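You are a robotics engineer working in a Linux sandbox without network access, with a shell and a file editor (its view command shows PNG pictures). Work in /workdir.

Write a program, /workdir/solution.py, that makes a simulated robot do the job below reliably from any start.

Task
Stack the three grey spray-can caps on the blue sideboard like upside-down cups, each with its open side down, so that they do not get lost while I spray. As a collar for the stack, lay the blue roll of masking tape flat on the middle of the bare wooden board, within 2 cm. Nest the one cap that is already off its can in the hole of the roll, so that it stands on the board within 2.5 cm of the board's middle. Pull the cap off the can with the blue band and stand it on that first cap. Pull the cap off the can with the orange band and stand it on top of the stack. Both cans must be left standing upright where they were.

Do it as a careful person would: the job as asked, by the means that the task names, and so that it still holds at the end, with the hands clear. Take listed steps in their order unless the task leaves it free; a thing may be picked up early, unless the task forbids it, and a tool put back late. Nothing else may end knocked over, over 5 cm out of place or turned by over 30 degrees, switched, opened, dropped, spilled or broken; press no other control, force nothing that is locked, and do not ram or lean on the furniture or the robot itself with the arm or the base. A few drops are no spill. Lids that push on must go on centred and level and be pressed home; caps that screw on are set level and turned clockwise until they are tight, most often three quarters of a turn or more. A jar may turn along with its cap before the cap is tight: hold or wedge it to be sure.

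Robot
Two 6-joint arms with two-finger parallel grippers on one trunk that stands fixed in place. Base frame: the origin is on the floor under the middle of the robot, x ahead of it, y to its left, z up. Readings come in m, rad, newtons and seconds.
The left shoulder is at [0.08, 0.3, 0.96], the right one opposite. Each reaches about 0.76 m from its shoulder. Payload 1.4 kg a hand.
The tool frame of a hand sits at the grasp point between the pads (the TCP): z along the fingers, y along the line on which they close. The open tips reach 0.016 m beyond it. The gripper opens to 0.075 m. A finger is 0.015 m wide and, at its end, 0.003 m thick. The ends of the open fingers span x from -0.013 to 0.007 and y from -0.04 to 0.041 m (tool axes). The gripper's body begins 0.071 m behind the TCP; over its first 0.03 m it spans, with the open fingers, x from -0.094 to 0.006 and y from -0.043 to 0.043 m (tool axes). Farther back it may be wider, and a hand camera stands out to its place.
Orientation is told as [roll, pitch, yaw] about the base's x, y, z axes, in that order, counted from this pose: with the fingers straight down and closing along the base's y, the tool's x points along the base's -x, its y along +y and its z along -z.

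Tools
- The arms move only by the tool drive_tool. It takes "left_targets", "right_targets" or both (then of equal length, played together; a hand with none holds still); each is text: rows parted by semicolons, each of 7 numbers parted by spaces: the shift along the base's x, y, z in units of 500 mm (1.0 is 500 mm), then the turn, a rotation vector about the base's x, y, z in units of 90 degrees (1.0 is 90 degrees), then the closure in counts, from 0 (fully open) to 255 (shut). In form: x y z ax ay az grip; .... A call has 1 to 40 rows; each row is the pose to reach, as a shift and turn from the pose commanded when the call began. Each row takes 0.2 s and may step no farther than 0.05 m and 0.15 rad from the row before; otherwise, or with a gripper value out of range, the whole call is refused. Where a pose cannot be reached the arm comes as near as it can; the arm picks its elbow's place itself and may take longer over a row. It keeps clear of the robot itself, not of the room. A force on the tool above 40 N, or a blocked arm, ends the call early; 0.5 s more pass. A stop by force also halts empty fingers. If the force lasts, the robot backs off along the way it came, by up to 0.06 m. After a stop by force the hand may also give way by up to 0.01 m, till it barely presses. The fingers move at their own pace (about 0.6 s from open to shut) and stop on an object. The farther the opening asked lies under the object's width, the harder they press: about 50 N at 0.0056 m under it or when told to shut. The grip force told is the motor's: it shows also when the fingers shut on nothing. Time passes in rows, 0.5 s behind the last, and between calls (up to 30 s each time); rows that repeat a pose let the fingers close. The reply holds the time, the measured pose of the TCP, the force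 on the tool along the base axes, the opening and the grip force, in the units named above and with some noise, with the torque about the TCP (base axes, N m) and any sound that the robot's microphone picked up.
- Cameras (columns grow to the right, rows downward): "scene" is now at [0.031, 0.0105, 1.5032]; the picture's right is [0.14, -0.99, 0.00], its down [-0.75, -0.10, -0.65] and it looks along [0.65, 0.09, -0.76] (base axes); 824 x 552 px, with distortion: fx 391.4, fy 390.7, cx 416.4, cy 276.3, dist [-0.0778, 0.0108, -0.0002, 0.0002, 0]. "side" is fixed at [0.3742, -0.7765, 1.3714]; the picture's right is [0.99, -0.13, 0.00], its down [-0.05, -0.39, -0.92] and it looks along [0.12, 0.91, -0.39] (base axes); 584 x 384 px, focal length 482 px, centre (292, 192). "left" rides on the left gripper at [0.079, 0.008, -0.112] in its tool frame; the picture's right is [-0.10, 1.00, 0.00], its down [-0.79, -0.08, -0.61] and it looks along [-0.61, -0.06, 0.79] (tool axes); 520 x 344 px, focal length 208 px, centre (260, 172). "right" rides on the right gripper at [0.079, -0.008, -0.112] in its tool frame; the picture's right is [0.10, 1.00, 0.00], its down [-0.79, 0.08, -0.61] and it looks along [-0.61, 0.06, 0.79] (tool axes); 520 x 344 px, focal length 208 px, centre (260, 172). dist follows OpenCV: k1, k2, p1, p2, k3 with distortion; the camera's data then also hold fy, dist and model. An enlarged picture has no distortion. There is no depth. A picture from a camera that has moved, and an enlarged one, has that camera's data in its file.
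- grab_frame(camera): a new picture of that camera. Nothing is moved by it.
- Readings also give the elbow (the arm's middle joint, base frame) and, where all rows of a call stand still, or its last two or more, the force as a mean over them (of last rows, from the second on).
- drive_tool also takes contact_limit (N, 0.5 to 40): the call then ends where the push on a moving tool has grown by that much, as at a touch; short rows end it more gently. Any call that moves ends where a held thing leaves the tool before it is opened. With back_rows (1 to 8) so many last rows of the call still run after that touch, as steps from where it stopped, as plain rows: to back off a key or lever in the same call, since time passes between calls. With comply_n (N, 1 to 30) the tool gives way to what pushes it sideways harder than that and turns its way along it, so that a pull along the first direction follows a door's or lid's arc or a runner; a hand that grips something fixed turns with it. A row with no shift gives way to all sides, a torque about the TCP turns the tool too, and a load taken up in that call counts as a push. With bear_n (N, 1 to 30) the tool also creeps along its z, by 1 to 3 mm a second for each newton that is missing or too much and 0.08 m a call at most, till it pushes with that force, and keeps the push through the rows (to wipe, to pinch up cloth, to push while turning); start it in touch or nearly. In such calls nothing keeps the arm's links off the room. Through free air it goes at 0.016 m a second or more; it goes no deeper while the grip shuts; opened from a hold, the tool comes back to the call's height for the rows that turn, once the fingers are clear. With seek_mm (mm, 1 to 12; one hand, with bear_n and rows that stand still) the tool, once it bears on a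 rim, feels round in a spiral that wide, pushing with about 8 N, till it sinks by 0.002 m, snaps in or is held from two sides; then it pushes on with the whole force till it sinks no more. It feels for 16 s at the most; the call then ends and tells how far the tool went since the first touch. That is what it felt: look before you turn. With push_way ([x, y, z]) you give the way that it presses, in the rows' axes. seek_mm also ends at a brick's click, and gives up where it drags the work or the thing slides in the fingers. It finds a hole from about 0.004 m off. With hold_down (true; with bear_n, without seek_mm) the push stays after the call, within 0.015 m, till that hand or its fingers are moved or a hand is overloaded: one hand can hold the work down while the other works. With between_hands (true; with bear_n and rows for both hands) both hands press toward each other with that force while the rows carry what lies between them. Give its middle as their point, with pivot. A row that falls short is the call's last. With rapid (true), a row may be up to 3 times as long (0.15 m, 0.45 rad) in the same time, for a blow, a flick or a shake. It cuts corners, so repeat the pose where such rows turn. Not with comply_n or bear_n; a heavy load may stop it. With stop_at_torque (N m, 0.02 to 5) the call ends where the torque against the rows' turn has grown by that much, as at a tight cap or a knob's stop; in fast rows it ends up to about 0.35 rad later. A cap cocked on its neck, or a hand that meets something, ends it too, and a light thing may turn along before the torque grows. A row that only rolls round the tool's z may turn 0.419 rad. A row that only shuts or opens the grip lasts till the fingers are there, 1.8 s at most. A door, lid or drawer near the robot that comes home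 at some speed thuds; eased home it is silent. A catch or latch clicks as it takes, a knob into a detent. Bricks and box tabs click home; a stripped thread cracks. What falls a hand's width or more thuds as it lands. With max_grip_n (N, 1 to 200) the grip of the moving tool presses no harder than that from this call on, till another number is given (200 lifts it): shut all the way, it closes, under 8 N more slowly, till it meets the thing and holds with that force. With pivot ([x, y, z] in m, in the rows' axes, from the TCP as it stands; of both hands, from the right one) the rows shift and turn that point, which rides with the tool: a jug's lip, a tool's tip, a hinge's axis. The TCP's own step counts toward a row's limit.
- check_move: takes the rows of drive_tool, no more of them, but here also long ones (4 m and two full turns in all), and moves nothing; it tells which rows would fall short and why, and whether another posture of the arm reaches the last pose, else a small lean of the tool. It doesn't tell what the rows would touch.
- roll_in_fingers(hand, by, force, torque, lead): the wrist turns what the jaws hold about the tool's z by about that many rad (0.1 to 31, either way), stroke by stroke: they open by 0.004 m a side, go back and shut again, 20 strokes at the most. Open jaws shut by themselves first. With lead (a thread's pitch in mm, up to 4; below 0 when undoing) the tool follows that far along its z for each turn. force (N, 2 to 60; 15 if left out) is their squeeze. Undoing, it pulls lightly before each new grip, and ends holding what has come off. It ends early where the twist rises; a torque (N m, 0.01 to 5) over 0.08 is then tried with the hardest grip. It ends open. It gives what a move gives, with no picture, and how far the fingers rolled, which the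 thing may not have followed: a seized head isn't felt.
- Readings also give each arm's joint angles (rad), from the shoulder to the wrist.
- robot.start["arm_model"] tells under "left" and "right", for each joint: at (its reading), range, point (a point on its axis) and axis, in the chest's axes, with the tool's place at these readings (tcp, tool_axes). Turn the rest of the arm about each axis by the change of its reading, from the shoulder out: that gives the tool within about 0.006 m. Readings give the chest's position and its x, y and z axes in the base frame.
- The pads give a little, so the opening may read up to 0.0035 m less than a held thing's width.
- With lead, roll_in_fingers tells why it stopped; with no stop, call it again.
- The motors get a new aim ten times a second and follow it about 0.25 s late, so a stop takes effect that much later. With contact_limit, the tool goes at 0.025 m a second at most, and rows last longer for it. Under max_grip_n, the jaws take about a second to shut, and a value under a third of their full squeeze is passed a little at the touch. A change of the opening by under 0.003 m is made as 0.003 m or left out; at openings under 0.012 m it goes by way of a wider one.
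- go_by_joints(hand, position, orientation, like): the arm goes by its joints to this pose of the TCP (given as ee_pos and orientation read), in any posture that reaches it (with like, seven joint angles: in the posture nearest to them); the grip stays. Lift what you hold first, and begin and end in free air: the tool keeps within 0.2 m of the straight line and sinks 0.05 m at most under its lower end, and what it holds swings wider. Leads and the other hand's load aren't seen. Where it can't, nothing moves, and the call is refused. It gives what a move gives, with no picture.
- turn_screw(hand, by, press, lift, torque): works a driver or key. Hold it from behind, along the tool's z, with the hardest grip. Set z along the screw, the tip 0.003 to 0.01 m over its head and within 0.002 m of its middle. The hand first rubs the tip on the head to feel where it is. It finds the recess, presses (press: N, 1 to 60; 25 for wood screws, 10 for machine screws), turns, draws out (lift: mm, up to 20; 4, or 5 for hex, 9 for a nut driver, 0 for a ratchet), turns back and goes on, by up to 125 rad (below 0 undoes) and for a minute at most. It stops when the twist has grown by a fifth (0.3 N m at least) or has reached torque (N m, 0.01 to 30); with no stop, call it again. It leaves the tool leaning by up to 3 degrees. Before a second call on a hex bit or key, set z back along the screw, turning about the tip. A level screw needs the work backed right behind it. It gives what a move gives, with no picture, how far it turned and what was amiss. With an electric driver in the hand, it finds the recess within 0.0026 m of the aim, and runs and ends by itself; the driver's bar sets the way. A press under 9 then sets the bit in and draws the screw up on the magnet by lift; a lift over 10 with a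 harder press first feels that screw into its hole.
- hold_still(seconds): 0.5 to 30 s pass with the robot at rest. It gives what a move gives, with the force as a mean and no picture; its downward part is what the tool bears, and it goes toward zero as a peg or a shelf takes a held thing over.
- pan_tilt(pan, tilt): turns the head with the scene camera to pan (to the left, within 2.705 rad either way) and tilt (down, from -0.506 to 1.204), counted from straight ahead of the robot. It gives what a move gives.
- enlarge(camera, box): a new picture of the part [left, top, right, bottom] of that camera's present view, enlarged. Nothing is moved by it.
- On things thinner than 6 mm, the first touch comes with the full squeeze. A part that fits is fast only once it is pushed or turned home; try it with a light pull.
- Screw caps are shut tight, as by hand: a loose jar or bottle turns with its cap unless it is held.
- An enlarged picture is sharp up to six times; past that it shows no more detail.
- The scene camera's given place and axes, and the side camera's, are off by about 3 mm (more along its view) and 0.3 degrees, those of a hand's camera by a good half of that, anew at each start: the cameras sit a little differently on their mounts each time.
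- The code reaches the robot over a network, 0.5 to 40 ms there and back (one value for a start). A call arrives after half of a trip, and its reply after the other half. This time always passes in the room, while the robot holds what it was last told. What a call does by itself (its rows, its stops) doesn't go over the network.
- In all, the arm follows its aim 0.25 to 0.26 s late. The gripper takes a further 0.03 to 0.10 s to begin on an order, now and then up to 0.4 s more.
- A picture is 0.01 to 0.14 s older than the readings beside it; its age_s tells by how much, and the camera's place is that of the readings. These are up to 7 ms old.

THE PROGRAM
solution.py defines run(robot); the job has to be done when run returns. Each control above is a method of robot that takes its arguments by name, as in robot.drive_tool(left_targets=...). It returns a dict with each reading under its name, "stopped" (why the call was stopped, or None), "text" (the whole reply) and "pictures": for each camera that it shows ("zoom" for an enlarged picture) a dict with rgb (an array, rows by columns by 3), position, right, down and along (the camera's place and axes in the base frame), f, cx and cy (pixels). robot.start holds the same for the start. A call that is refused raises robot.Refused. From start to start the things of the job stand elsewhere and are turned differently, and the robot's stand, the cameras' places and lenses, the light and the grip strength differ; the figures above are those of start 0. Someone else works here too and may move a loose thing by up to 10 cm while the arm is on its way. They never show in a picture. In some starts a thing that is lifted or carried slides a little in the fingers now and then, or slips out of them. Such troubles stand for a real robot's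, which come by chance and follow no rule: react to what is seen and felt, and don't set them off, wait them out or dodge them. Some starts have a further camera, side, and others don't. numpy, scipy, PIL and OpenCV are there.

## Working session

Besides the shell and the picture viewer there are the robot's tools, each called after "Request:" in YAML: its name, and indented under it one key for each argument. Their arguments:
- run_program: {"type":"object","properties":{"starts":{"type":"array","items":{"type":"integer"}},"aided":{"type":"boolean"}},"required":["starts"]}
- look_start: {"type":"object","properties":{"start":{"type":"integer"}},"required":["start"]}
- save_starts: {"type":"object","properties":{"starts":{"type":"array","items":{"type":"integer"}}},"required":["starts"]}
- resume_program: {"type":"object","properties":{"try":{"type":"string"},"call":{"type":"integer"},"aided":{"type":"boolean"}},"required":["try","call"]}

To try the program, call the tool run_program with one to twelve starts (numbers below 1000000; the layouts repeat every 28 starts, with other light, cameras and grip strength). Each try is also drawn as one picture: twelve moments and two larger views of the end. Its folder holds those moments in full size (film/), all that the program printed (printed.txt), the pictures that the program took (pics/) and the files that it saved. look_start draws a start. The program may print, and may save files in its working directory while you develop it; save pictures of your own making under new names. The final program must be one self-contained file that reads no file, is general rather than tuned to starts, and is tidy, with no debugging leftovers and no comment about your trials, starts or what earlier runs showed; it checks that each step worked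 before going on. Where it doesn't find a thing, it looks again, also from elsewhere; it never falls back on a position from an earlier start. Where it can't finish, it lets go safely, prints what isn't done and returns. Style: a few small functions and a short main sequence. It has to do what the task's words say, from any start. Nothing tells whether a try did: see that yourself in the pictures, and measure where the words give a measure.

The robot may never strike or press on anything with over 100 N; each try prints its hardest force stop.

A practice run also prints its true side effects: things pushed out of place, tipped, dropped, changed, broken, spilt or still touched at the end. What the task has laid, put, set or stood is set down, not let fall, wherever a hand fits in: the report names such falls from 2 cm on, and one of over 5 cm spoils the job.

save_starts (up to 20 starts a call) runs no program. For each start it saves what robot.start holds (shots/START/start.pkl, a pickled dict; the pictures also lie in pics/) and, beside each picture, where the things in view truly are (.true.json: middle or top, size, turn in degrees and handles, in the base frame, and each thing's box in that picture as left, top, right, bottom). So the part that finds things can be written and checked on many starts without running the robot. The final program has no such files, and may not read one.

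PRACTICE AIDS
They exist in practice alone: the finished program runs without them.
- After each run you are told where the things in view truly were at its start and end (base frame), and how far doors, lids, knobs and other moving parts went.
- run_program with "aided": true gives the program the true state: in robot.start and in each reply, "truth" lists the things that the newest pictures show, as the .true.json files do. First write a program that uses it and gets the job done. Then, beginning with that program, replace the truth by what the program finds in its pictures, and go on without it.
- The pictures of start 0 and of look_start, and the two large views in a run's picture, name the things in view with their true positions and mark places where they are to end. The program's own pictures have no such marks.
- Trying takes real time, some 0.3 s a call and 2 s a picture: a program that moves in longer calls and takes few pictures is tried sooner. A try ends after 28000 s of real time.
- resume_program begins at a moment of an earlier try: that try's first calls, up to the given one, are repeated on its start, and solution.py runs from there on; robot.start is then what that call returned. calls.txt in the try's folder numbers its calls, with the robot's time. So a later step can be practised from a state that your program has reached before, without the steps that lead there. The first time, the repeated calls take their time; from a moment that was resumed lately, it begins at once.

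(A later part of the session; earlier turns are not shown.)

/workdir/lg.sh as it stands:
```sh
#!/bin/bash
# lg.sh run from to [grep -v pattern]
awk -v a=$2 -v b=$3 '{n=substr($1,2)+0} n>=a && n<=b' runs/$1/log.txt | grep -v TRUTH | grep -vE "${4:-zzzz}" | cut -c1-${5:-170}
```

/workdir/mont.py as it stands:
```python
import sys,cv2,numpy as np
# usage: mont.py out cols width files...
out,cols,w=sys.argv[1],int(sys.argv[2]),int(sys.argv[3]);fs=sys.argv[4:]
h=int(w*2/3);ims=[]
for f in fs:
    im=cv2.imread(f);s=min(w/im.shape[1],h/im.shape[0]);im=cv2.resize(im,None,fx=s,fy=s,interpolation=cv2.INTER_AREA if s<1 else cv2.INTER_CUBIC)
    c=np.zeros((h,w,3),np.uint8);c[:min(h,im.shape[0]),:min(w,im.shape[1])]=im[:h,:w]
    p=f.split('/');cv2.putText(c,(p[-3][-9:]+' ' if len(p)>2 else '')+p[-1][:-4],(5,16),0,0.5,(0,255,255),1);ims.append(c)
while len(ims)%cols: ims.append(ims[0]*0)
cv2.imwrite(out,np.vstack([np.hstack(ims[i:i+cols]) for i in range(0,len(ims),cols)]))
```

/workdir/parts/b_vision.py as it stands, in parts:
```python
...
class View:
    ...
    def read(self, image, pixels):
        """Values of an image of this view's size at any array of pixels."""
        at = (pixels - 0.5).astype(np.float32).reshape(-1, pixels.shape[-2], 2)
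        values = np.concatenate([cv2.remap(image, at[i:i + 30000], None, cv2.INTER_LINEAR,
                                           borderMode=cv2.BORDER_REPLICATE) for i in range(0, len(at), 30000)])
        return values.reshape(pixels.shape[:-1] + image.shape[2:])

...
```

```bash
cd /workdir && grep -h "fit BARE_TOP\|fit CAN_TOP" runs/033_*/log.txt | awk '{print $4}' | sort | uniq -c; grep -H "fit BARE_TOP" runs/033_*/log.txt | cut -c10-140; python3 mont.py /tmp/m.jpg 3 520 runs/033_start5/fits/532_* runs/033_start5/fits/547_* runs/033_start5/fits/553_*
```

```text
     25 BARE_TOP
    112 CAN_TOP
start10/log.txt:#595 770s   fit BARE_TOP hand [ 0.4757 -0.2869  0.8025] d [-2.1 -3.5  2.5] tilt 0.0 q 0.75
start10/log.txt:#598 773s   fit BARE_TOP hand [ 0.483  -0.2841  0.8047] d [ 5.2 -0.7  4.7] tilt 0.0 q 0.89
start10/log.txt:#604 776s   fit BARE_TOP hand [ 0.4773 -0.2844  0.8017] d [-0.5 -1.   1.7] tilt 0.0 q 0.89
start10/log.txt:#610 780s   fit BARE_TOP hand [ 0.4767 -0.283   0.7985] d [-1.1  0.4 -1.5] tilt 0.0 q 0.88
start10/log.txt:#714 904s   fit BARE_TOP hand [ 0.445  -0.3126  0.8026] d [-3.6 -1.6  2.6] tilt 0.0 q 0.80
start10/log.txt:#721 909s   fit BARE_TOP hand [ 0.4512 -0.3082  0.8014] d [2.7 2.8 1.4] tilt 0.0 q 0.96
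start10/log.txt:#726 912s   fit BARE_TOP hand [ 0.4478 -0.3111  0.7991] d [-0.7 -0.2 -0.9] tilt 0.0 q 0.85
start15/log.txt:#543 653s   fit BARE_TOP hand [0.4966 0.147  0.8003] d [1.8 2.6 0.3] tilt 0.0 q 0.90
start15/log.txt:#545 655s   fit BARE_TOP hand [0.4941 0.1444 0.8019] d [-0.7  0.   1.9] tilt 0.0 q 0.91
start15/log.txt:#546 655s   fit BARE_TOP hand [0.4947 0.1444 0.8001] d [-0.   0.   0.1] tilt 0.0 q 0.87
start15/log.txt:#560 683s   fit BARE_TOP hand [0.4954 0.1502 0.8017] d [-6.9  1.1  1.7] tilt 0.0 q 0.97
start15/log.txt:#564 685s   fit BARE_TOP hand [0.5012 0.1481 0.801 ] d [-1.2 -1.   1. ] tilt 0.0 q 0.88
start15/log.txt:#602 732s   fit BARE_TOP hand [0.5075 0.1248 0.7997] d [-11.9  -2.6  -0.3] tilt 0.0 q 0.90
start15/log.txt:#605 734s   fit BARE_TOP hand [0.5194 0.1305 0.8003] d [0.  3.1 0.3] tilt 0.0 q 0.88
start15/log.txt:#608 736s   fit BARE_TOP hand [0.5195 0.1274 0.8006] d [0.1 0.  0.6] tilt 0.0 q 0.88
start5/log.txt:#532 690s   fit BARE_TOP hand [ 0.5126 -0.203   0.8152] d [ 18.4 -17.1  15.2] tilt 0.0 q 0.79
start5/log.txt:#547 718s   fit BARE_TOP hand [ 0.5005 -0.1863  0.8068] d [-4.8  2.1  6.8] tilt 0.0 q 0.93
start5/log.txt:#553 723s   fit BARE_TOP hand [ 0.5038 -0.1888  0.8023] d [-1.5 -0.4  2.3] tilt 0.0 q 0.91
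start5/log.txt:#560 727s   fit BARE_TOP hand [ 0.5047 -0.1887  0.7987] d [-0.6 -0.3 -1.3] tilt 0.0 q 0.91
start5/log.txt:#596 770s   fit BARE_TOP hand [ 0.5008 -0.1642  0.7959] d [-4.2 -0.4 -4.1] tilt 0.0 q 0.94
start5/log.txt:#601 774s   fit BARE_TOP hand [ 0.5053 -0.1644  0.801 ] d [ 0.3 -0.6  1. ] tilt 0.0 q 0.95
start5/log.txt:#770 972s   fit BARE_TOP hand [ 0.4991 -0.255   0.8071] d [-0.  -4.4  7.1] tilt 0.0 q 0.91
start5/log.txt:#773 974s   fit BARE_TOP hand [ 0.5009 -0.2506  0.803 ] d [1.8 0.  3. ] tilt 0.0 q 0.86
start5/log.txt:#777 977s   fit BARE_TOP hand [ 0.4981 -0.2484  0.7991] d [-1.   2.2 -0.9] tilt 0.0 q 0.87
start5/log.txt:#780 978s   fit BARE_TOP hand [ 0.501  -0.2488  0.8   ] d [1.9 1.9 0. ] tilt 0.0 q 0.88
```

View /tmp/m.jpg

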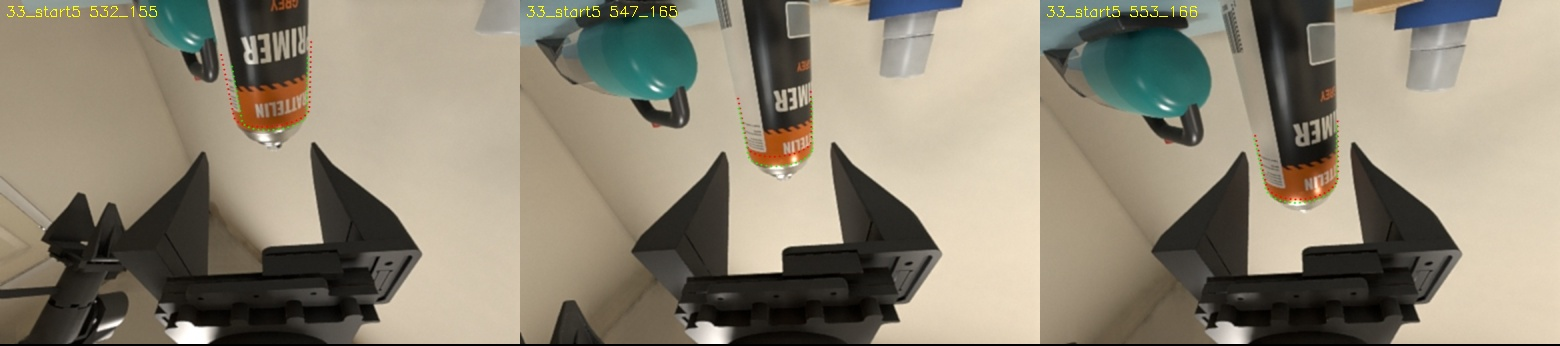

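```bash
cd /workdir && X="fit .* scene|    d |corr|> park|plan_pull"; ./lg.sh 033_start5 569 585 "$X" 130; echo ....; ./lg.sh 033_start15 545 592 "$X" 130; echo ....; ./lg.sh 033_start5 660 690 "$X" 150; grep -n "route" runs/033_start5/log.txt | awk '$(NF-2)>1.5' | cut -c1-120
```

```text
#569 736s     T ('spray ', [0.493, -0.188, 0.892], 5)
#569 736s Setback: the can has slid in the fingers.
#569 736s > stand_can left
#570 737s     T ('spray ', [0.494, -0.185, 0.894], 13)
#571 738s     T ('spray ', [0.494, -0.184, 0.894], 13)
#574 740s     T ('spray ', [0.494, -0.182, 0.894], 13)
#576 741s     T ('spray ', [0.494, -0.183, 0.895], 14)
#579 744s     T ('spray ', [0.495, -0.183, 0.895], 14)
#582 746s     T ('spray ', [0.495, -0.182, 0.894], 13)
#583 747s     T ('spray ', [0.495, -0.183, 0.894], 13)
#583 747s   down l calls 14 miss [ 0.8 -0.5 54.1] lead [ 2.  1. -1.] F [-2.0, 2.0, -1.9]
#583 747s > let_go left
#584 748s     T ('spray ', [0.502, -0.169, 0.891], 4)
#584 748s   grip l (0.075,) -> 0.075 0.1
#585 750s     T ('spray ', [0.504, -0.163, 0.889], 0)
#585 750s   route l [0.3  0.42 1.08] [27. 60.] n 29 cost 0.0 0.0 0.0 cpu 1.8
....
#545 655s   fit BARE_TOP hand [0.4941 0.1444 0.8019] d [-0.7  0.   1.9] tilt 0.0 q 0.91
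#545 655s   settle r [0.464 0.118 0.915] yt [41. 84.] calls 0 miss [0.4 2.9 3.1] lead [  8. -11. -39.] slack 57
#546 655s   fit BARE_TOP hand [0.4947 0.1444 0.8001] d [-0.   0.   0.1] tilt 0.0 q 0.87
#547 656s Setback: the right arm did not get there.
#547 656s > let_go right
#548 656s   grip r (0.075,) -> 0.075 0.0
#549 660s   route r [ 0.3  -0.42  1.08] [-27.  60.] n 27 cost 0.0 0.0 0.0 cpu 1.7
#558 668s SURVEY board [0.6823 0.1   ] tape [0.6862 0.0984 0.818 ] stack [array([0.6835, 0.0971, 0.818 ])] loose [array([ 0.4629, 
#558 668s > move_can blue
#558 668s > shut_on right
#558 668s   route r [0.445 0.1   0.93 ] [40. 84.] n 29 cost 0.0 0.0 0.0 cpu 1.8
#560 683s   fit BARE_TOP hand [0.4954 0.1502 0.8017] d [-6.9  1.1  1.7] tilt 0.0 q 0.97
#563 685s   settle r [0.472 0.123 0.915] yt [40. 84.] calls 3 miss [ 0.3  0.8 -0.9] lead [-2. -0. -3.] slack 58
#564 685s   fit BARE_TOP hand [0.5012 0.1481 0.801 ] d [-1.2 -1.   1. ] tilt 0.0 q 0.88
#571 691s   settle r [0.502 0.149 0.91 ] yt [40. 84.] calls 7 miss [ 0.1  0.1 -1.3] lead [-1. -0.  8.] slack 66
#572 693s     T ('spray ', [0.495, 0.147, 0.889], 0)
#572 693s   grip r (0, 200) -> 0.0653 49.9
#572 693s > carry_can right blue
#573 694s     T ('spray ', [0.491, 0.143, 0.89], 2)
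#574 695s     T ('spray ', [0.49, 0.143, 0.891], 2)
#575 696s     T ('spray ', [0.492, 0.144, 0.895], 2)
#576 697s     T ('spray ', [0.493, 0.145, 0.891], 3)
#576 697s Setback: the can has slid in the fingers.
#576 697s > stand_can right
#577 697s     T ('spray ', [0.494, 0.146, 0.894], 11)
#579 699s     T ('spray ', [0.495, 0.143, 0.894], 12)
#581 700s     T ('spray ', [0.495, 0.142, 0.894], 12)
#584 703s     T ('spray ', [0.496, 0.141, 0.894], 13)
#585 703s     T ('spray ', [0.496, 0.142, 0.894], 13)
#588 706s   down r calls 12 miss [ 1.   0.1 54. ] lead [ 7. -7. -3.] F [0.0, 0.3, -0.5]
#588 706s > let_go right
#589 707s     T ('spray ', [0.511, 0.127, 0.889], 0)
#589 707s   grip r (0.075,) -> 0.075 0.0
#590 710s   route r [ 0.3  -0.42  1.08] [-27.  60.] n 28 cost 0.0 0.0 0.0 cpu 1.3
....
#660 841s     T ('lid', [0.738, -0.077, 0.97], 2)
#661 842s     T ('lid', [0.737, -0.078, 0.964], 1)
#661 842s   settle r [ 0.734 -0.076  0.99 ] yt [19. 67.] calls 2 miss [ 0.4 -2.4 -1.2] lead [ 1.  1. -5.] slack 8
#662 842s   fit held hand [ 0.7341 -0.0762  0.9415] d [0.3 0.2 0.2] tilt 0.7 q 0.94
#663 842s   fit pile hand [ 0.7331 -0.0706  0.8715] d [-0.9  3.3  2.3] tilt 0.8 q 1.00
#664 843s     T ('lid', [0.738, -0.077, 0.965], 1)
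#665 844s     T ('lid', [0.739, -0.073, 0.968], 2)
#666 844s     T ('lid', [0.738, -0.073, 0.963], 1)
#666 844s   settle r [ 0.734 -0.076  0.99 ] yt [19. 67.] calls 3 miss [ 0.   0.8 -3.1] lead [-1.  2. -2.] slack 1
#667 844s   fit held hand [ 0.7348 -0.073   0.9391] d [-0.3 -0.2 -0.1] tilt 0.0 q 0.95
#668 844s   fit pile hand [ 0.7331 -0.0718  0.87  ] d [-0.9  2.1  0.8] tilt 0.2 q 1.00
#669 846s     T ('lid', [0.736, -0.072, 0.957], 1)
#670 846s     T ('lid', [0.736, -0.072, 0.956], 1)
#671 847s     T ('lid', [0.737, -0.072, 0.961], 1)
#672 848s     T ('lid', [0.738, -0.071, 0.96], 1)
#673 848s     T ('lid', [0.737, -0.071, 0.956], 1)
#674 849s     T ('lid', [0.736, -0.071, 0.954], 0)
#675 850s     T ('lid', [0.739, -0.071, 0.964], 1)
#676 851s     T ('lid', [0.738, -0.072, 0.957], 0)
#677 851s     T ('lid', [0.735, -0.073, 0.895], 0) ('lid', [0.737, -0.071, 0.947], 0)
#678 852s     T ('lid', [0.734, -0.076, 0.844], 0) ('lid', [0.735, -0.07, 0.958], 0)
#679 853s     T ('lid', [0.736, -0.07, 0.959], 0)
#680 854s     T ('lid', [0.735, -0.074, 0.895], 0) ('lid', [0.736, -0.07, 0.947], 0)
#681 855s     T ('lid', [0.736, -0.07, 0.946], 0)
#681 855s Setback: the right arm did not get there.
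#682 856s     T ('lid', [0.732, -0.071, 0.968], 0)
#682 856s SHORT right hand out of reach, approached as far as the arm can: row 3 (row 3: the arm is stretched; short by 0.008 m and 0.0 rad)
#682 856s > put_aside right
#682 856s   route r [ 0.445 -0.001  0.882] [38. 67.] n 21 cost 30.6 30.6 0.0 cpu 2.1
#683 877s     T ('lid', [0.447, -0.005, 0.858], 2)
#684 877s   fit held hand [ 0.4429 -0.0022  0.8314] d [ 1.6  0.7 -2.5] tilt 1.7 q 0.89
#685 878s     T ('lid', [0.451, -0.001, 0.857], 2)
#686 878s     T ('lid', [0.45, -0.001, 0.856], 2)
#687 879s     T ('lid', [0.449, -0.002, 0.854], 1)
#688 880s     T ('lid', [0.447, -0.003, 0.849], 0)
#689 881s     T ('lid', [0.447, -0.003, 0.846], 0)
#690 881s     T ('lid', [0.448, -0.002, 0.844], 0)
555:#480 601s   route l [ 0.496 -0.254  0.936] [-52.  84.] n 17 cost 0.3 28.6 28.6 cpu 1.8
```

```bash
cd /workdir && X="fit |    d |corr|> park|plan_pull"; ./lg.sh 033_start15 214 226 "$X" 130; echo ....; ./lg.sh 033_start26 298 306 "$X" 130;  echo ....; ./lg.sh 033_start14 205 225 "fit |    T" 150; grep -h "blocked" runs/033_start26/printed.txt | head -2; grep -c . runs/033_start26/calls.txt
```

```text
#216 307s   settle r [0.451 0.153 0.915] yt [49. 84.] calls 3 miss [-0.2 -0.4 -0.8] lead [ 3. -0. 12.] slack 63
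#219 309s   settle r [0.478 0.184 0.91 ] yt [49. 84.] calls 2 miss [0.3 0.2 1. ] lead [ 2. -1. -3.] slack 73
#220 311s     T ('spray ', [0.482, 0.186, 0.889], 0) ('lid', [0.482, 0.186, 0.973], 0)
#220 311s   grip r (0, 200) -> 0.0654 49.5
#220 311s > carry_can right blue
#221 312s     T ('spray ', [0.481, 0.184, 0.889], 0) ('lid', [0.481, 0.184, 0.973], 0)
#222 313s     T ('spray ', [0.479, 0.182, 0.89], 1) ('lid', [0.48, 0.183, 0.973], 1)
#223 314s     T ('spray ', [0.48, 0.182, 0.89], 1) ('lid', [0.481, 0.184, 0.974], 1)
#224 315s     T ('lid', [0.48, 0.184, 0.974], 1)
#224 315s STOP stopped in row 2 (right hand): the arm was blocked; the commanded pose is now the measured one
#224 315s Setback: stopped in row 2 (right hand): the arm was blocked; the commanded pose is now the measured one.
#224 315s > stand_can right
#226 316s     T ('lid', [0.48, 0.184, 0.973], 1)
....
#298 378s   settle l [ 0.433 -0.306  0.91 ] yt [-58.  84.] calls 4 miss [ 0.5 -0.1  0.5] lead [ -1.   0. -10.] slack 50
#299 380s   grip l (0, 200) -> 0.0644 53.5
#299 380s > carry_can left orange
#300 381s     T ('spray ', [0.436, -0.308, 0.89], 1) ('lid', [0.437, -0.309, 0.973], 1)
#301 382s     T ('spray ', [0.434, -0.305, 0.891], 3) ('lid', [0.437, -0.309, 0.974], 3)
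#303 384s     T ('spray ', [0.434, -0.306, 0.893], 3) ('lid', [0.437, -0.31, 0.976], 3)
#304 385s     T ('spray ', [0.433, -0.306, 0.891], 4) ('lid', [0.437, -0.311, 0.975], 4)
#304 385s STOP stopped in row 2 (left hand): the arm was blocked; the commanded pose is now the measured one
#304 385s Setback: stopped in row 2 (left hand): the arm was blocked; the commanded pose is now the measured one.
#304 385s > stand_can left
....
#206 270s   settle r [0.454 0.195 0.983] yt [95. 76.] calls 1 miss [-1.1  0.2 -0.8] lead [-1.  5. -3.] slack 48
#208 272s   grip r (0, 200) -> 0.0646 58.8
#208 272s > pull_apart left right
#209 273s     d l [0.4515 0.1984 0.9094] yt [-65.3  83. ] lead [-1. -0. -6.] [ 0.4 -0.5 -0.5] F [-0.8, 0.2, 3.7] 0.0646
#209 273s     d r [0.4541 0.1951 0.9832] yt [94.2 75.7] lead [-2.  4.  3.] [0.3 0.2 0.8] F [-8.2, -6.6, -2.4] 0.0646
#210 274s     d l [0.452  0.1977 0.9092] yt [-65.6  83.6] lead [ -1.   1. -11.] [ 1.  -0.5 -0.1] F [-1.3, 0.4, 7.6] 0.0646
#210 274s     d r [0.4545 0.1946 0.9835] yt [94.2 75.2] lead [-3.  5.  9.] [1.2 0.1 1.1] F [-8.1, -8.0, -2.8] 0.0646
#211 274s     d l [0.4523 0.1977 0.909 ] yt [-65.6  83.5] lead [ -1.   1. -15.] [ 1.4 -0.5  0.2] F [-1.2, -0.1, 7.0] 0.0646
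#211 274s     d r [0.4548 0.1948 0.984 ] yt [94.2 75.1] lead [-3.  5. 16.] [2.1 0.  1.3] F [-11.0, -9.0, -4.6] 0.0646
#212 275s     d l [0.4524 0.1975 0.9087] yt [-65.6  83.5] lead [ -2.   2. -19.] [ 1.8 -0.4  0.6] F [2.2, 0.4, 5.6] 0.0646
#212 275s     d r [0.4551 0.1946 0.9843] yt [94.2 75.1] lead [-4.  5. 23.] [ 2.9 -0.1  1.6] F [-11.2, -10.0, -4.2] 0.0646
#213 276s     d l [0.4528 0.1982 0.9082] yt [-65.4  83.8] lead [ -3.   2. -23.] [ 2.5 -0.3  0.7] F [-0.2, 0.0, 12.7] 0.0646
#213 276s     d r [0.4556 0.1946 0.9846] yt [94.1 75.1] lead [-5.  6. 29.] [ 3.7 -0.2  1.9] F [-12.8, -12.3, -5.3] 0.0646
#214 277s     d l [0.4533 0.1983 0.908 ] yt [-65.4  83.6] lead [ -4.   2. -27.] [ 2.9 -0.3  1. ] F [-0.4, 0.0, 9.8] 0.0646
#214 277s     d r [0.4558 0.1952 0.9852] yt [94.2 75.3] lead [-6.  6. 36.] [ 4.4 -0.4  2.2] F [-1.8, -2.9, -2.9] 0.0646
#215 278s     d l [0.4534 0.1981 0.9073] yt [-65.5  83.4] lead [ -5.   2. -31.] [ 3.1 -0.   1.3] F [1.2, 1.5, 14.3] 0.0646
#215 278s     d r [0.4561 0.195  0.9853] yt [94.2 75.4] lead [-7.  6. 42.] [ 5.  -0.7  2.4] F [-4.3, -5.2, -6.2] 0.0646
#216 278s     d l [0.4534 0.198  0.9069] yt [-65.5  83.5] lead [ -6.   3. -35.] [3.4 0.4 1.5] F [-2.2, 0.5, 13.6] 0.0646
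#216 278s     d r [0.4562 0.1948 0.9861] yt [94.2 75.4] lead [-8.  6. 49.] [ 5.7 -0.8  2.6] F [3.9, 2.7, -5.7] 0.0646
#217 279s     d l [0.4538 0.1983 0.9068] yt [-65.7  83.6] lead [ -7.   3. -40.] [3.7 0.9 1.9] F [2.0, 1.0, 13.6] 0.0646
#217 279s     d r [0.4565 0.1946 0.986 ] yt [94.3 75.4] lead [-9.  7. 56.] [ 6.3 -1.1  2.8] F [-1.9, -4.6, -5.3] 0.0646
#218 280s STOP stopped in row 1 (right hand): the arm was blocked; the commanded pose is now the measured one
#218 280s     d l [0.4526 0.198  0.9092] yt [-65.8  84. ] lead [0. 0. 0.] [0. 0. 0.] F [-0.6, -0.5, 1.3] 0.0646
#218 280s     d r [0.457  0.1942 0.9832] yt [94.3 75.1] lead [0. 0. 0.] [0. 0. 0.] F [0.1, 0.6, 0.2] 0.0646
#219 281s     d l [0.4529 0.1994 0.9086] yt [-65.3  83.2] lead [-2. -1. -1.] [ 0.2  0.  -0.4] F [0.4, -0.1, 0.6] 0.0646
#219 281s     d r [0.4556 0.196  0.9829] yt [94.6 76. ] lead [-3.  4. -4.] [ 0.1 -0.3  0.3] F [4.0, 1.7, 2.1] 0.0646
#219 281s Setback: the cap does not come off.
#219 281s > let_go right
#220 282s   grip r (0.075,) -> 0.0745 0.2
#221 285s > stand_can left
#224 287s   down l calls 3 miss [-0.1 -0.6 -2.3] lead [-2. -0. -4.] F [2.0, -0.2, 1.4]
#224 287s > let_go left
#225 288s   grip l (0.075,) -> 0.0748 0.0
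#304 STOP stopped in row 2 (left hand): the arm was blocked; the commanded pose is now the measured one
#304 Setback: stopped in row 2 (left hand): the arm was blocked; the commanded pose is now the measured one.
522
```

```bash
cd /workdir && cat > t26.py <<'EOF'
import glob,re,numpy as np
for f in sorted(glob.glob('runs/02[4-9]*/log.txt')+glob.glob('runs/03*/log.txt')):
    L=open(f).read().split('\n')
    for i,l in enumerate(L):
        if '> pull_apart' in l:
            h,p=l.split()[-2:];last=None;lh=None;res='';n=0
            for m in L[i+1:i+140]:
                if 'STOP' in m: res='BLOCK';break
                if 'pop' in m: res='pop';break
                if 'Setback' in m: res='fail';break
                if '    d '+p[0] in m:
                    n+=1;last=m
                if '    d '+h[0] in m: lh=m
            g=lambda m:' '.join(m.split('    d ')[1].split('F [')[0].replace('[ ','[').split())
            if last: print(f[5:-8],res,n,g(last),'| H',g(lh).split('lead')[1])
EOF
python3 t26.py | cut -c1-170
```

```text
024_start0 pop 9 r [0.4158 0.0324 0.9841] yt [99.7 52.3] lead [-6. 14. 48.] [7.8 0.2 0.4] | H  [-6. 7. -29.] [3.4 1.3 0.8]
024_start0 pop 10 l [0.416 -0.0756 0.9839] yt [-99.8 54.7] lead [-4. -7. 51.] [-6.3 0.2 0.3] | H  [-1. -11. -30.] [-3.2 -0. -2. ]
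024_start3 pop 15 r [0.4419 0.0765 0.9922] yt [94.8 59.1] lead [-22. 5. 65.] [7.9 4. 2.6] | H  [-14. -0. -63.] [5.5 0.3 0.1]
024_start3 pop 24 l [0.4406 -0.1139 0.9882] yt [-78.9 56.4] lead [ 6. -29. 113.] [-15.6 -8.8 -3.6] | H  [ 2. -17. -69.] [-7.7 2.5 -7.8]
024_start4 pop 14 r [0.4684 0.0344 0.9875] yt [94.6 58.7] lead [-8. 11. 63.] [8.1 -0.2 1.2] | H  [-8. 6. -43.] [3.8 1.9 0.8]
024_start4 pop 18 l [0.4666 -0.1133 0.9867] yt [-84.6 58.5] lead [-4. -17. 78.] [-10.3 -3. -2.5] | H  [ 1. -11. -53.] [-6.1 0.8 -5.7]
024_start6 pop 7 r [0.4271 0.0732 0.9842] yt [94.9 52.2] lead [-17. 18. 43.] [7. 0.9 3.3] | H  [ 3. 2. -22.] [2.4 0.2 2.1]
024_start6 pop 16 l [0.4282 -0.1128 0.9872] yt [-94.7 56.8] lead [-10. -17. 84.] [-11.5 -1.8 -3.9] | H  [ 5. -12. -46.] [-6.3 0.1 -5.7]
024_start7 pop 14 r [0.4075 0.0327 0.9875] yt [99.1 58.1] lead [-15. 10. 64.] [9.3 2.3 2.6] | H  [-7. 8. -40.] [4.4 1.4 0.8]
024_start7 pop 12 l [0.4443 -0.0353 0.9851] yt [-99.7 58.6] lead [-5. -10. 62.] [-8.7 -0.3 -1.1] | H  [-2. -7. -35.] [-3.7 0. -1.7]
025_start10 pop 13 r [0.4221 0.0738 0.9855] yt [100. 56.6] lead [-12. 9. 58.] [7.5 1.9 0.4] | H  [-6. 9. -40.] [4.4 0.7 2.2]
025_start10 pop 12 l [0.4204 -0.1142 0.985 ] yt [-99.8 58.7] lead [-8. -9. 61.] [-7.1 1.3 0. ] | H  [-5. -5. -37.] [-3.6 1.4 -2.6]
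025_start11 pop 16 r [0.4099 0.073 0.9869] yt [99.7 58.7] lead [-3. 15. 85.] [11.1 -1.2 0.8] | H  [-1. 10. -47.] [5.1 0.2 4. ]
025_start11 pop 15 l [0.4523 -0.0342 0.9871] yt [-99.4 58.5] lead [-16. -12. 67.] [-8.6 1.5 -2.2] | H  [-13. -7. -46.] [-4.5 2.4 0.2]
025_start12 pop 8 r [0.4572 -0.0884 0.9871] yt [84.8 52.1] lead [-2. 12. 40.] [6.4 -1.2 0.6] | H  [ 1. 3. -24.] [1.6 -1. 0.7]
025_start12 pop 10 l [0.4593 0.0496 0.9881] yt [-84.9 52.2] lead [-1. -9. 44.] [-5.4 -1.4 0.3] | H  [ 3. -5. -33.] [-2.7 -0.2 -2.3]
025_start13 pop 18 r [0.4613 0.0739 0.9856] yt [89.1 58.7] lead [-5. 20. 92.] [12.5 -4.1 3.7] | H  [-7. 13. -53.] [5.1 3.1 3.3]
025_start13 pop 14 l [0.4601 0.0472 0.986 ] yt [-84.9 50.4] lead [-1. -16. 63.] [-8.6 -2.4 -0.1] | H  [-0. -7. -42.] [-3.3 -0. -1.8]
025_start14 BLOCK 24 r [0.4542 0.1126 0.9917] yt [79.3 58.2] lead [-11. 20. 110.] [14.2 -5.6 4.9] | H  [ 3. 17. -67.] [8.9 2.2 7.3]
025_start14 BLOCK 20 r [0.4546 0.1127 0.9895] yt [79.4 58.5] lead [-8. 16. 85.] [10.9 -3.9 3.7] | H  [ 1. 13. -57.] [7. 2. 5.8]
025_start14 BLOCK 23 r [0.4549 0.1089 0.9875] yt [79.2 52.4] lead [-2. 21. 103.] [14.8 -6.1 3.5] | H  [-5. 16. -65.] [8. 3.2 6.3]
025_start14 BLOCK 18 r [0.4559 0.1169 0.9897] yt [79.4 58.8] lead [-12. 18. 75.] [10.2 -2.8 4.6] | H  [-7. 9. -52.] [5.4 2.3 3.9]
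025_start14 BLOCK 22 r [0.4547 0.1116 0.9888] yt [79.2 58.2] lead [-11. 18. 95.] [12.7 -3.4 4.2] | H  [-4. 15. -62.] [7.2 4.7 6.4]
025_start14 BLOCK 21 r [0.4535 0.1129 0.9882] yt [79.2 52.3] lead [-11. 21. 91.] [12.8 -3.6 4.3] | H  [-7. 14. -61.] [6.5 5.4 5.6]
025_start14 BLOCK 18 r [0.4531 0.1118 0.9878] yt [79.7 58.2] lead [-7. 18. 76.] [10.6 -3.8 4.2] | H  [-6. 11. -52.] [5.5 3.6 4.5]
025_start14 BLOCK 18 r [0.4537 0.1121 0.9864] yt [79.5 58.5] lead [-5. 18. 79.] [10.7 -4.9 4.2] | H  [-0. 12. -52.] [6.3 1. 4.9]
025_start14 BLOCK 18 r [0.4559 0.1156 0.9861] yt [79.5 52.5] lead [-8. 18. 80.] [11.1 -2.7 3.3] | H  [-2. 12. -52.] [6.2 2.8 4.9]
025_start16 pop 19 r [0.4065 0.1141 0.9882] yt [99.4 58.7] lead [-15. 20. 80.] [11.1 -0.6 4. ] | H  [-13. 14. -56.] [6.4 7.4 3.2]
025_start16 pop 14 l [0.4065 -0.0743 0.9871] yt [-99.6 58.8] lead [-13. -10. 64.] [-8.1 1.6 -1.9] | H  [-10. -6. -43.] [-4.1 3.6 -2.1]
025_start17 pop 14 r [0.4395 0.0341 0.9886] yt [99.7 58.5] lead [-11. 8. 62.] [7.6 1.6 0.3] | H  [-10. 8. -41.] [4.2 2. 0.8]
025_start17 pop 17 l [0.4403 -0.1136 0.9862] yt [-94.4 58.7] lead [-8. -12. 75.] [-9.7 -1.2 -2.4] | H  [ 1. -10. -49.] [-5.8 1.2 -4.6]
025_start8 pop 16 r [0.4215 0.0716 0.9865] yt [99.6 54.7] lead [-17. 13. 74.] [10.3 2.2 2.7] | H  [-1. 9. -47.] [5.5 0.3 4.5]
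025_start8 pop 10 l [0.4172 -0.0733 0.9852] yt [-99.7 58.8] lead [-9. -8. 52.] [-5.9 1.6 -0.8] | H  [ 0. -6. -30.] [-3. 0.6 -2.7]
029_start10 pop 12 r [0.4215 -0.0084 0.9873] yt [99.8 52.4] lead [-8. 11. 52.] [7.3 1.7 -0.9] | H  [-8. 9. -37.] [4.4 0.8 0.1]
029_start10 pop 13 l [0.5013 0.0071 0.9882] yt [-89.6 57.8] lead [-5. -14. 63.] [-8.5 -0.4 -0.7] | H  [-7. -6. -38.] [-3.2 -0.5 -0.3]
029_start14 BLOCK 19 r [0.4565 0.1127 0.9887] yt [79.5 51.7] lead [-8. 20. 86.] [12.7 -2.8 3.6] | H  [-0. 10. -54.] [6.2 2.1 5.3]
029_start14 BLOCK 18 r [0.4548 0.112 0.988 ] yt [79.4 58.5] lead [-10. 18. 76.] [10.6 -3.1 4.5] | H  [-5. 11. -53.] [5.6 3.1 4.6]
029_start14 BLOCK 16 r [0.4543 0.1115 0.9877] yt [79.4 51.9] lead [-6. 18. 66.] [10.3 -1.9 2.3] | H  [-0. 9. -45.] [4.8 0.9 4.4]
029_start14 BLOCK 21 r [0.4555 0.1133 0.9892] yt [79.5 58.5] lead [-9. 23. 91.] [13.3 -2.8 4.4] | H  [-3. 12. -60.] [6.5 1.6 5.5]
029_start14 BLOCK 21 r [0.4557 0.1121 0.9879] yt [79.3 57.7] lead [-10. 20. 91.] [12.6 -3.6 4.5] | H  [-5. 13. -59.] [6.7 4.9 6. ]
029_start14 BLOCK 16 r [0.4547 0.1115 0.9875] yt [79.6 58. ] lead [-6. 17. 67.] [9.9 -3. 3.5] | H  [-4. 8. -46.] [4.1 2.1 3.9]
029_start14 BLOCK 22 r [0.4541 0.1097 0.9896] yt [79.2 51.6] lead [-7. 22. 95.] [13.8 -4.3 3.5] | H  [ 2. 17. -65.] [8. 2.5 7.3]
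029_start14 pop 16 l [0.4581 0.0064 0.9896] yt [-99.3 58. ] lead [-32. -19. 74.] [-10.9 -1.2 -3. ] | H  [-8. -6. -51.] [-4.8 1.6 -0.1]
029_start15 pop 18 r [0.4626 -0.0079 0.9907] yt [94.7 51.8] lead [-16. 16. 79.] [11. -0.1 1.7] | H  [-9. 11. -54.] [5. 4. 2.]
029_start15 pop 16 l [0.4584 0.0103 0.9877] yt [-69.7 57.6] lead [-1. -23. 75.] [-10.8 -4.7 -3.1] | H  [ 8. -8. -48.] [-4.4 -2. -5.3]
029_start16 pop 14 r [0.4468 -0.0072 0.9892] yt [95. 52.] lead [-9. 11. 58.] [7.9 1.5 -0.3] | H  [-8. 10. -46.] [5.1 1. -0.1]
029_start16 pop 12 l [0.4067 0.0085 0.9868] yt [-99.2 58.2] lead [-7. -10. 56.] [-7.8 1.4 -0.6] | H  [-9. -9. -39.] [-4.6 2.1 -0.4]
029_start5 pop 17 r [0.4513 0.0338 0.9892] yt [98.7 57.8] lead [-19. 15. 83.] [12.8 1.2 4.5] | H  [-8. 10. -50.] [5.1 2.3 1.7]
029_start9 pop 13 r [0.4532 0.0336 0.9854] yt [99.9 58.5] lead [-12. 6. 58.] [7. 2.5 0.1] | H  [-9. 6. -40.] [3.1 1.5 0.8]
029_start9 pop 9 l [0.4529 0.007 0.9866] yt [-94.8 57.9] lead [-6. -10. 46.] [-7.8 0.6 -0.6] | H  [-6. -6. -30.] [-2.8 0. 0.1]
033_start10 pop 9 r [0.4196 -0.0052 0.9869] yt [84. 74.8] lead [-4. 9. 59.] [5.9 -1.9 2.7] | H  [-1. 10. -43.] [5.7 0.9 2.6]
033_start10 pop 8 r [0.4141 -0.1284 0.9851] yt [64.1 74.7] lead [8. 10. 59.] [5.8 -6.1 1.9] | H  [ 3. 8. -40.] [3.6 -2. 1.2]
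033_start14 BLOCK 9 r [0.4565 0.1946 0.986 ] yt [94.3 75.4] lead [-9. 7. 56.] [6.3 -1.1 2.8] | H  [-7. 3. -40.] [3.7 0.9 1.9]
033_start14 pop 11 r [0.4578 0.1928 0.985 ] yt [95.2 75.3] lead [-8. 4. 67.] [7.2 -2.5 2.7] | H  [-12. 4. -44.] [3.6 3.4 2.4]
033_start14 pop 10 l [0.4552 0.0066 0.9856] yt [-94.6 58.3] lead [-11. -11. 68.] [-9.1 1. -1.4] | H  [-5. -9. -46.] [-4.6 0.9 -1.7]
033_start15 pop 11 l [0.4679 0.0061 0.9915] yt [-93.7 60.9] lead [-12. -10. 62.] [-8.9 0.2 -2.7] | H  [-8. -7. -46.] [-5.9 0.1 -0.6]
033_start15 pop 9 l [0.5415 0.0037 0.9873] yt [-89.1 73.2] lead [-9. -7. 63.] [-6.4 -1.6 -3.6] | H  [-3. -4. -42.] [-3.7 -2.1 0.2]
033_start26 pop 6 r [0.4237 -0.0065 0.9845] yt [99.7 60. ] lead [-3. 9. 41.] [5.8 -0.2 0.3] | H  [-3. 6. -28.] [3.2 1.8 1.1]
033_start26 pop 10 l [0.5036 0.0068 0.986 ] yt [-89.5 62.6] lead [-7. -10. 56.] [-6.1 -1.2 -1.5] | H  [-4. -8. -46.] [-4.3 -0.9 -1.8]
033_start27 pop 9 l [0.4657 0.0453 0.99 ] yt [-90.1 53. ] lead [-8. -11. 63.] [-8.4 -1. -0.3] | H  [-5. -9. -47.] [-5.2 1.1 -0.9]
033_start5 pop 10 r [0.4498 -0.0072 0.987 ] yt [84.2 75. ] lead [-6. 9. 67.] [6.5 -1.7 2.5] | H  [-2. 7. -44.] [5.4 -2. 0.9]
033_start5 pop 10 r [0.448 -0.0104 0.9841] yt [83.3 74.8] lead [-3. 7. 60.] [5.9 -3.6 3. ] | H  [-6. 8. -41.] [4.6 0.8 0.8]
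```

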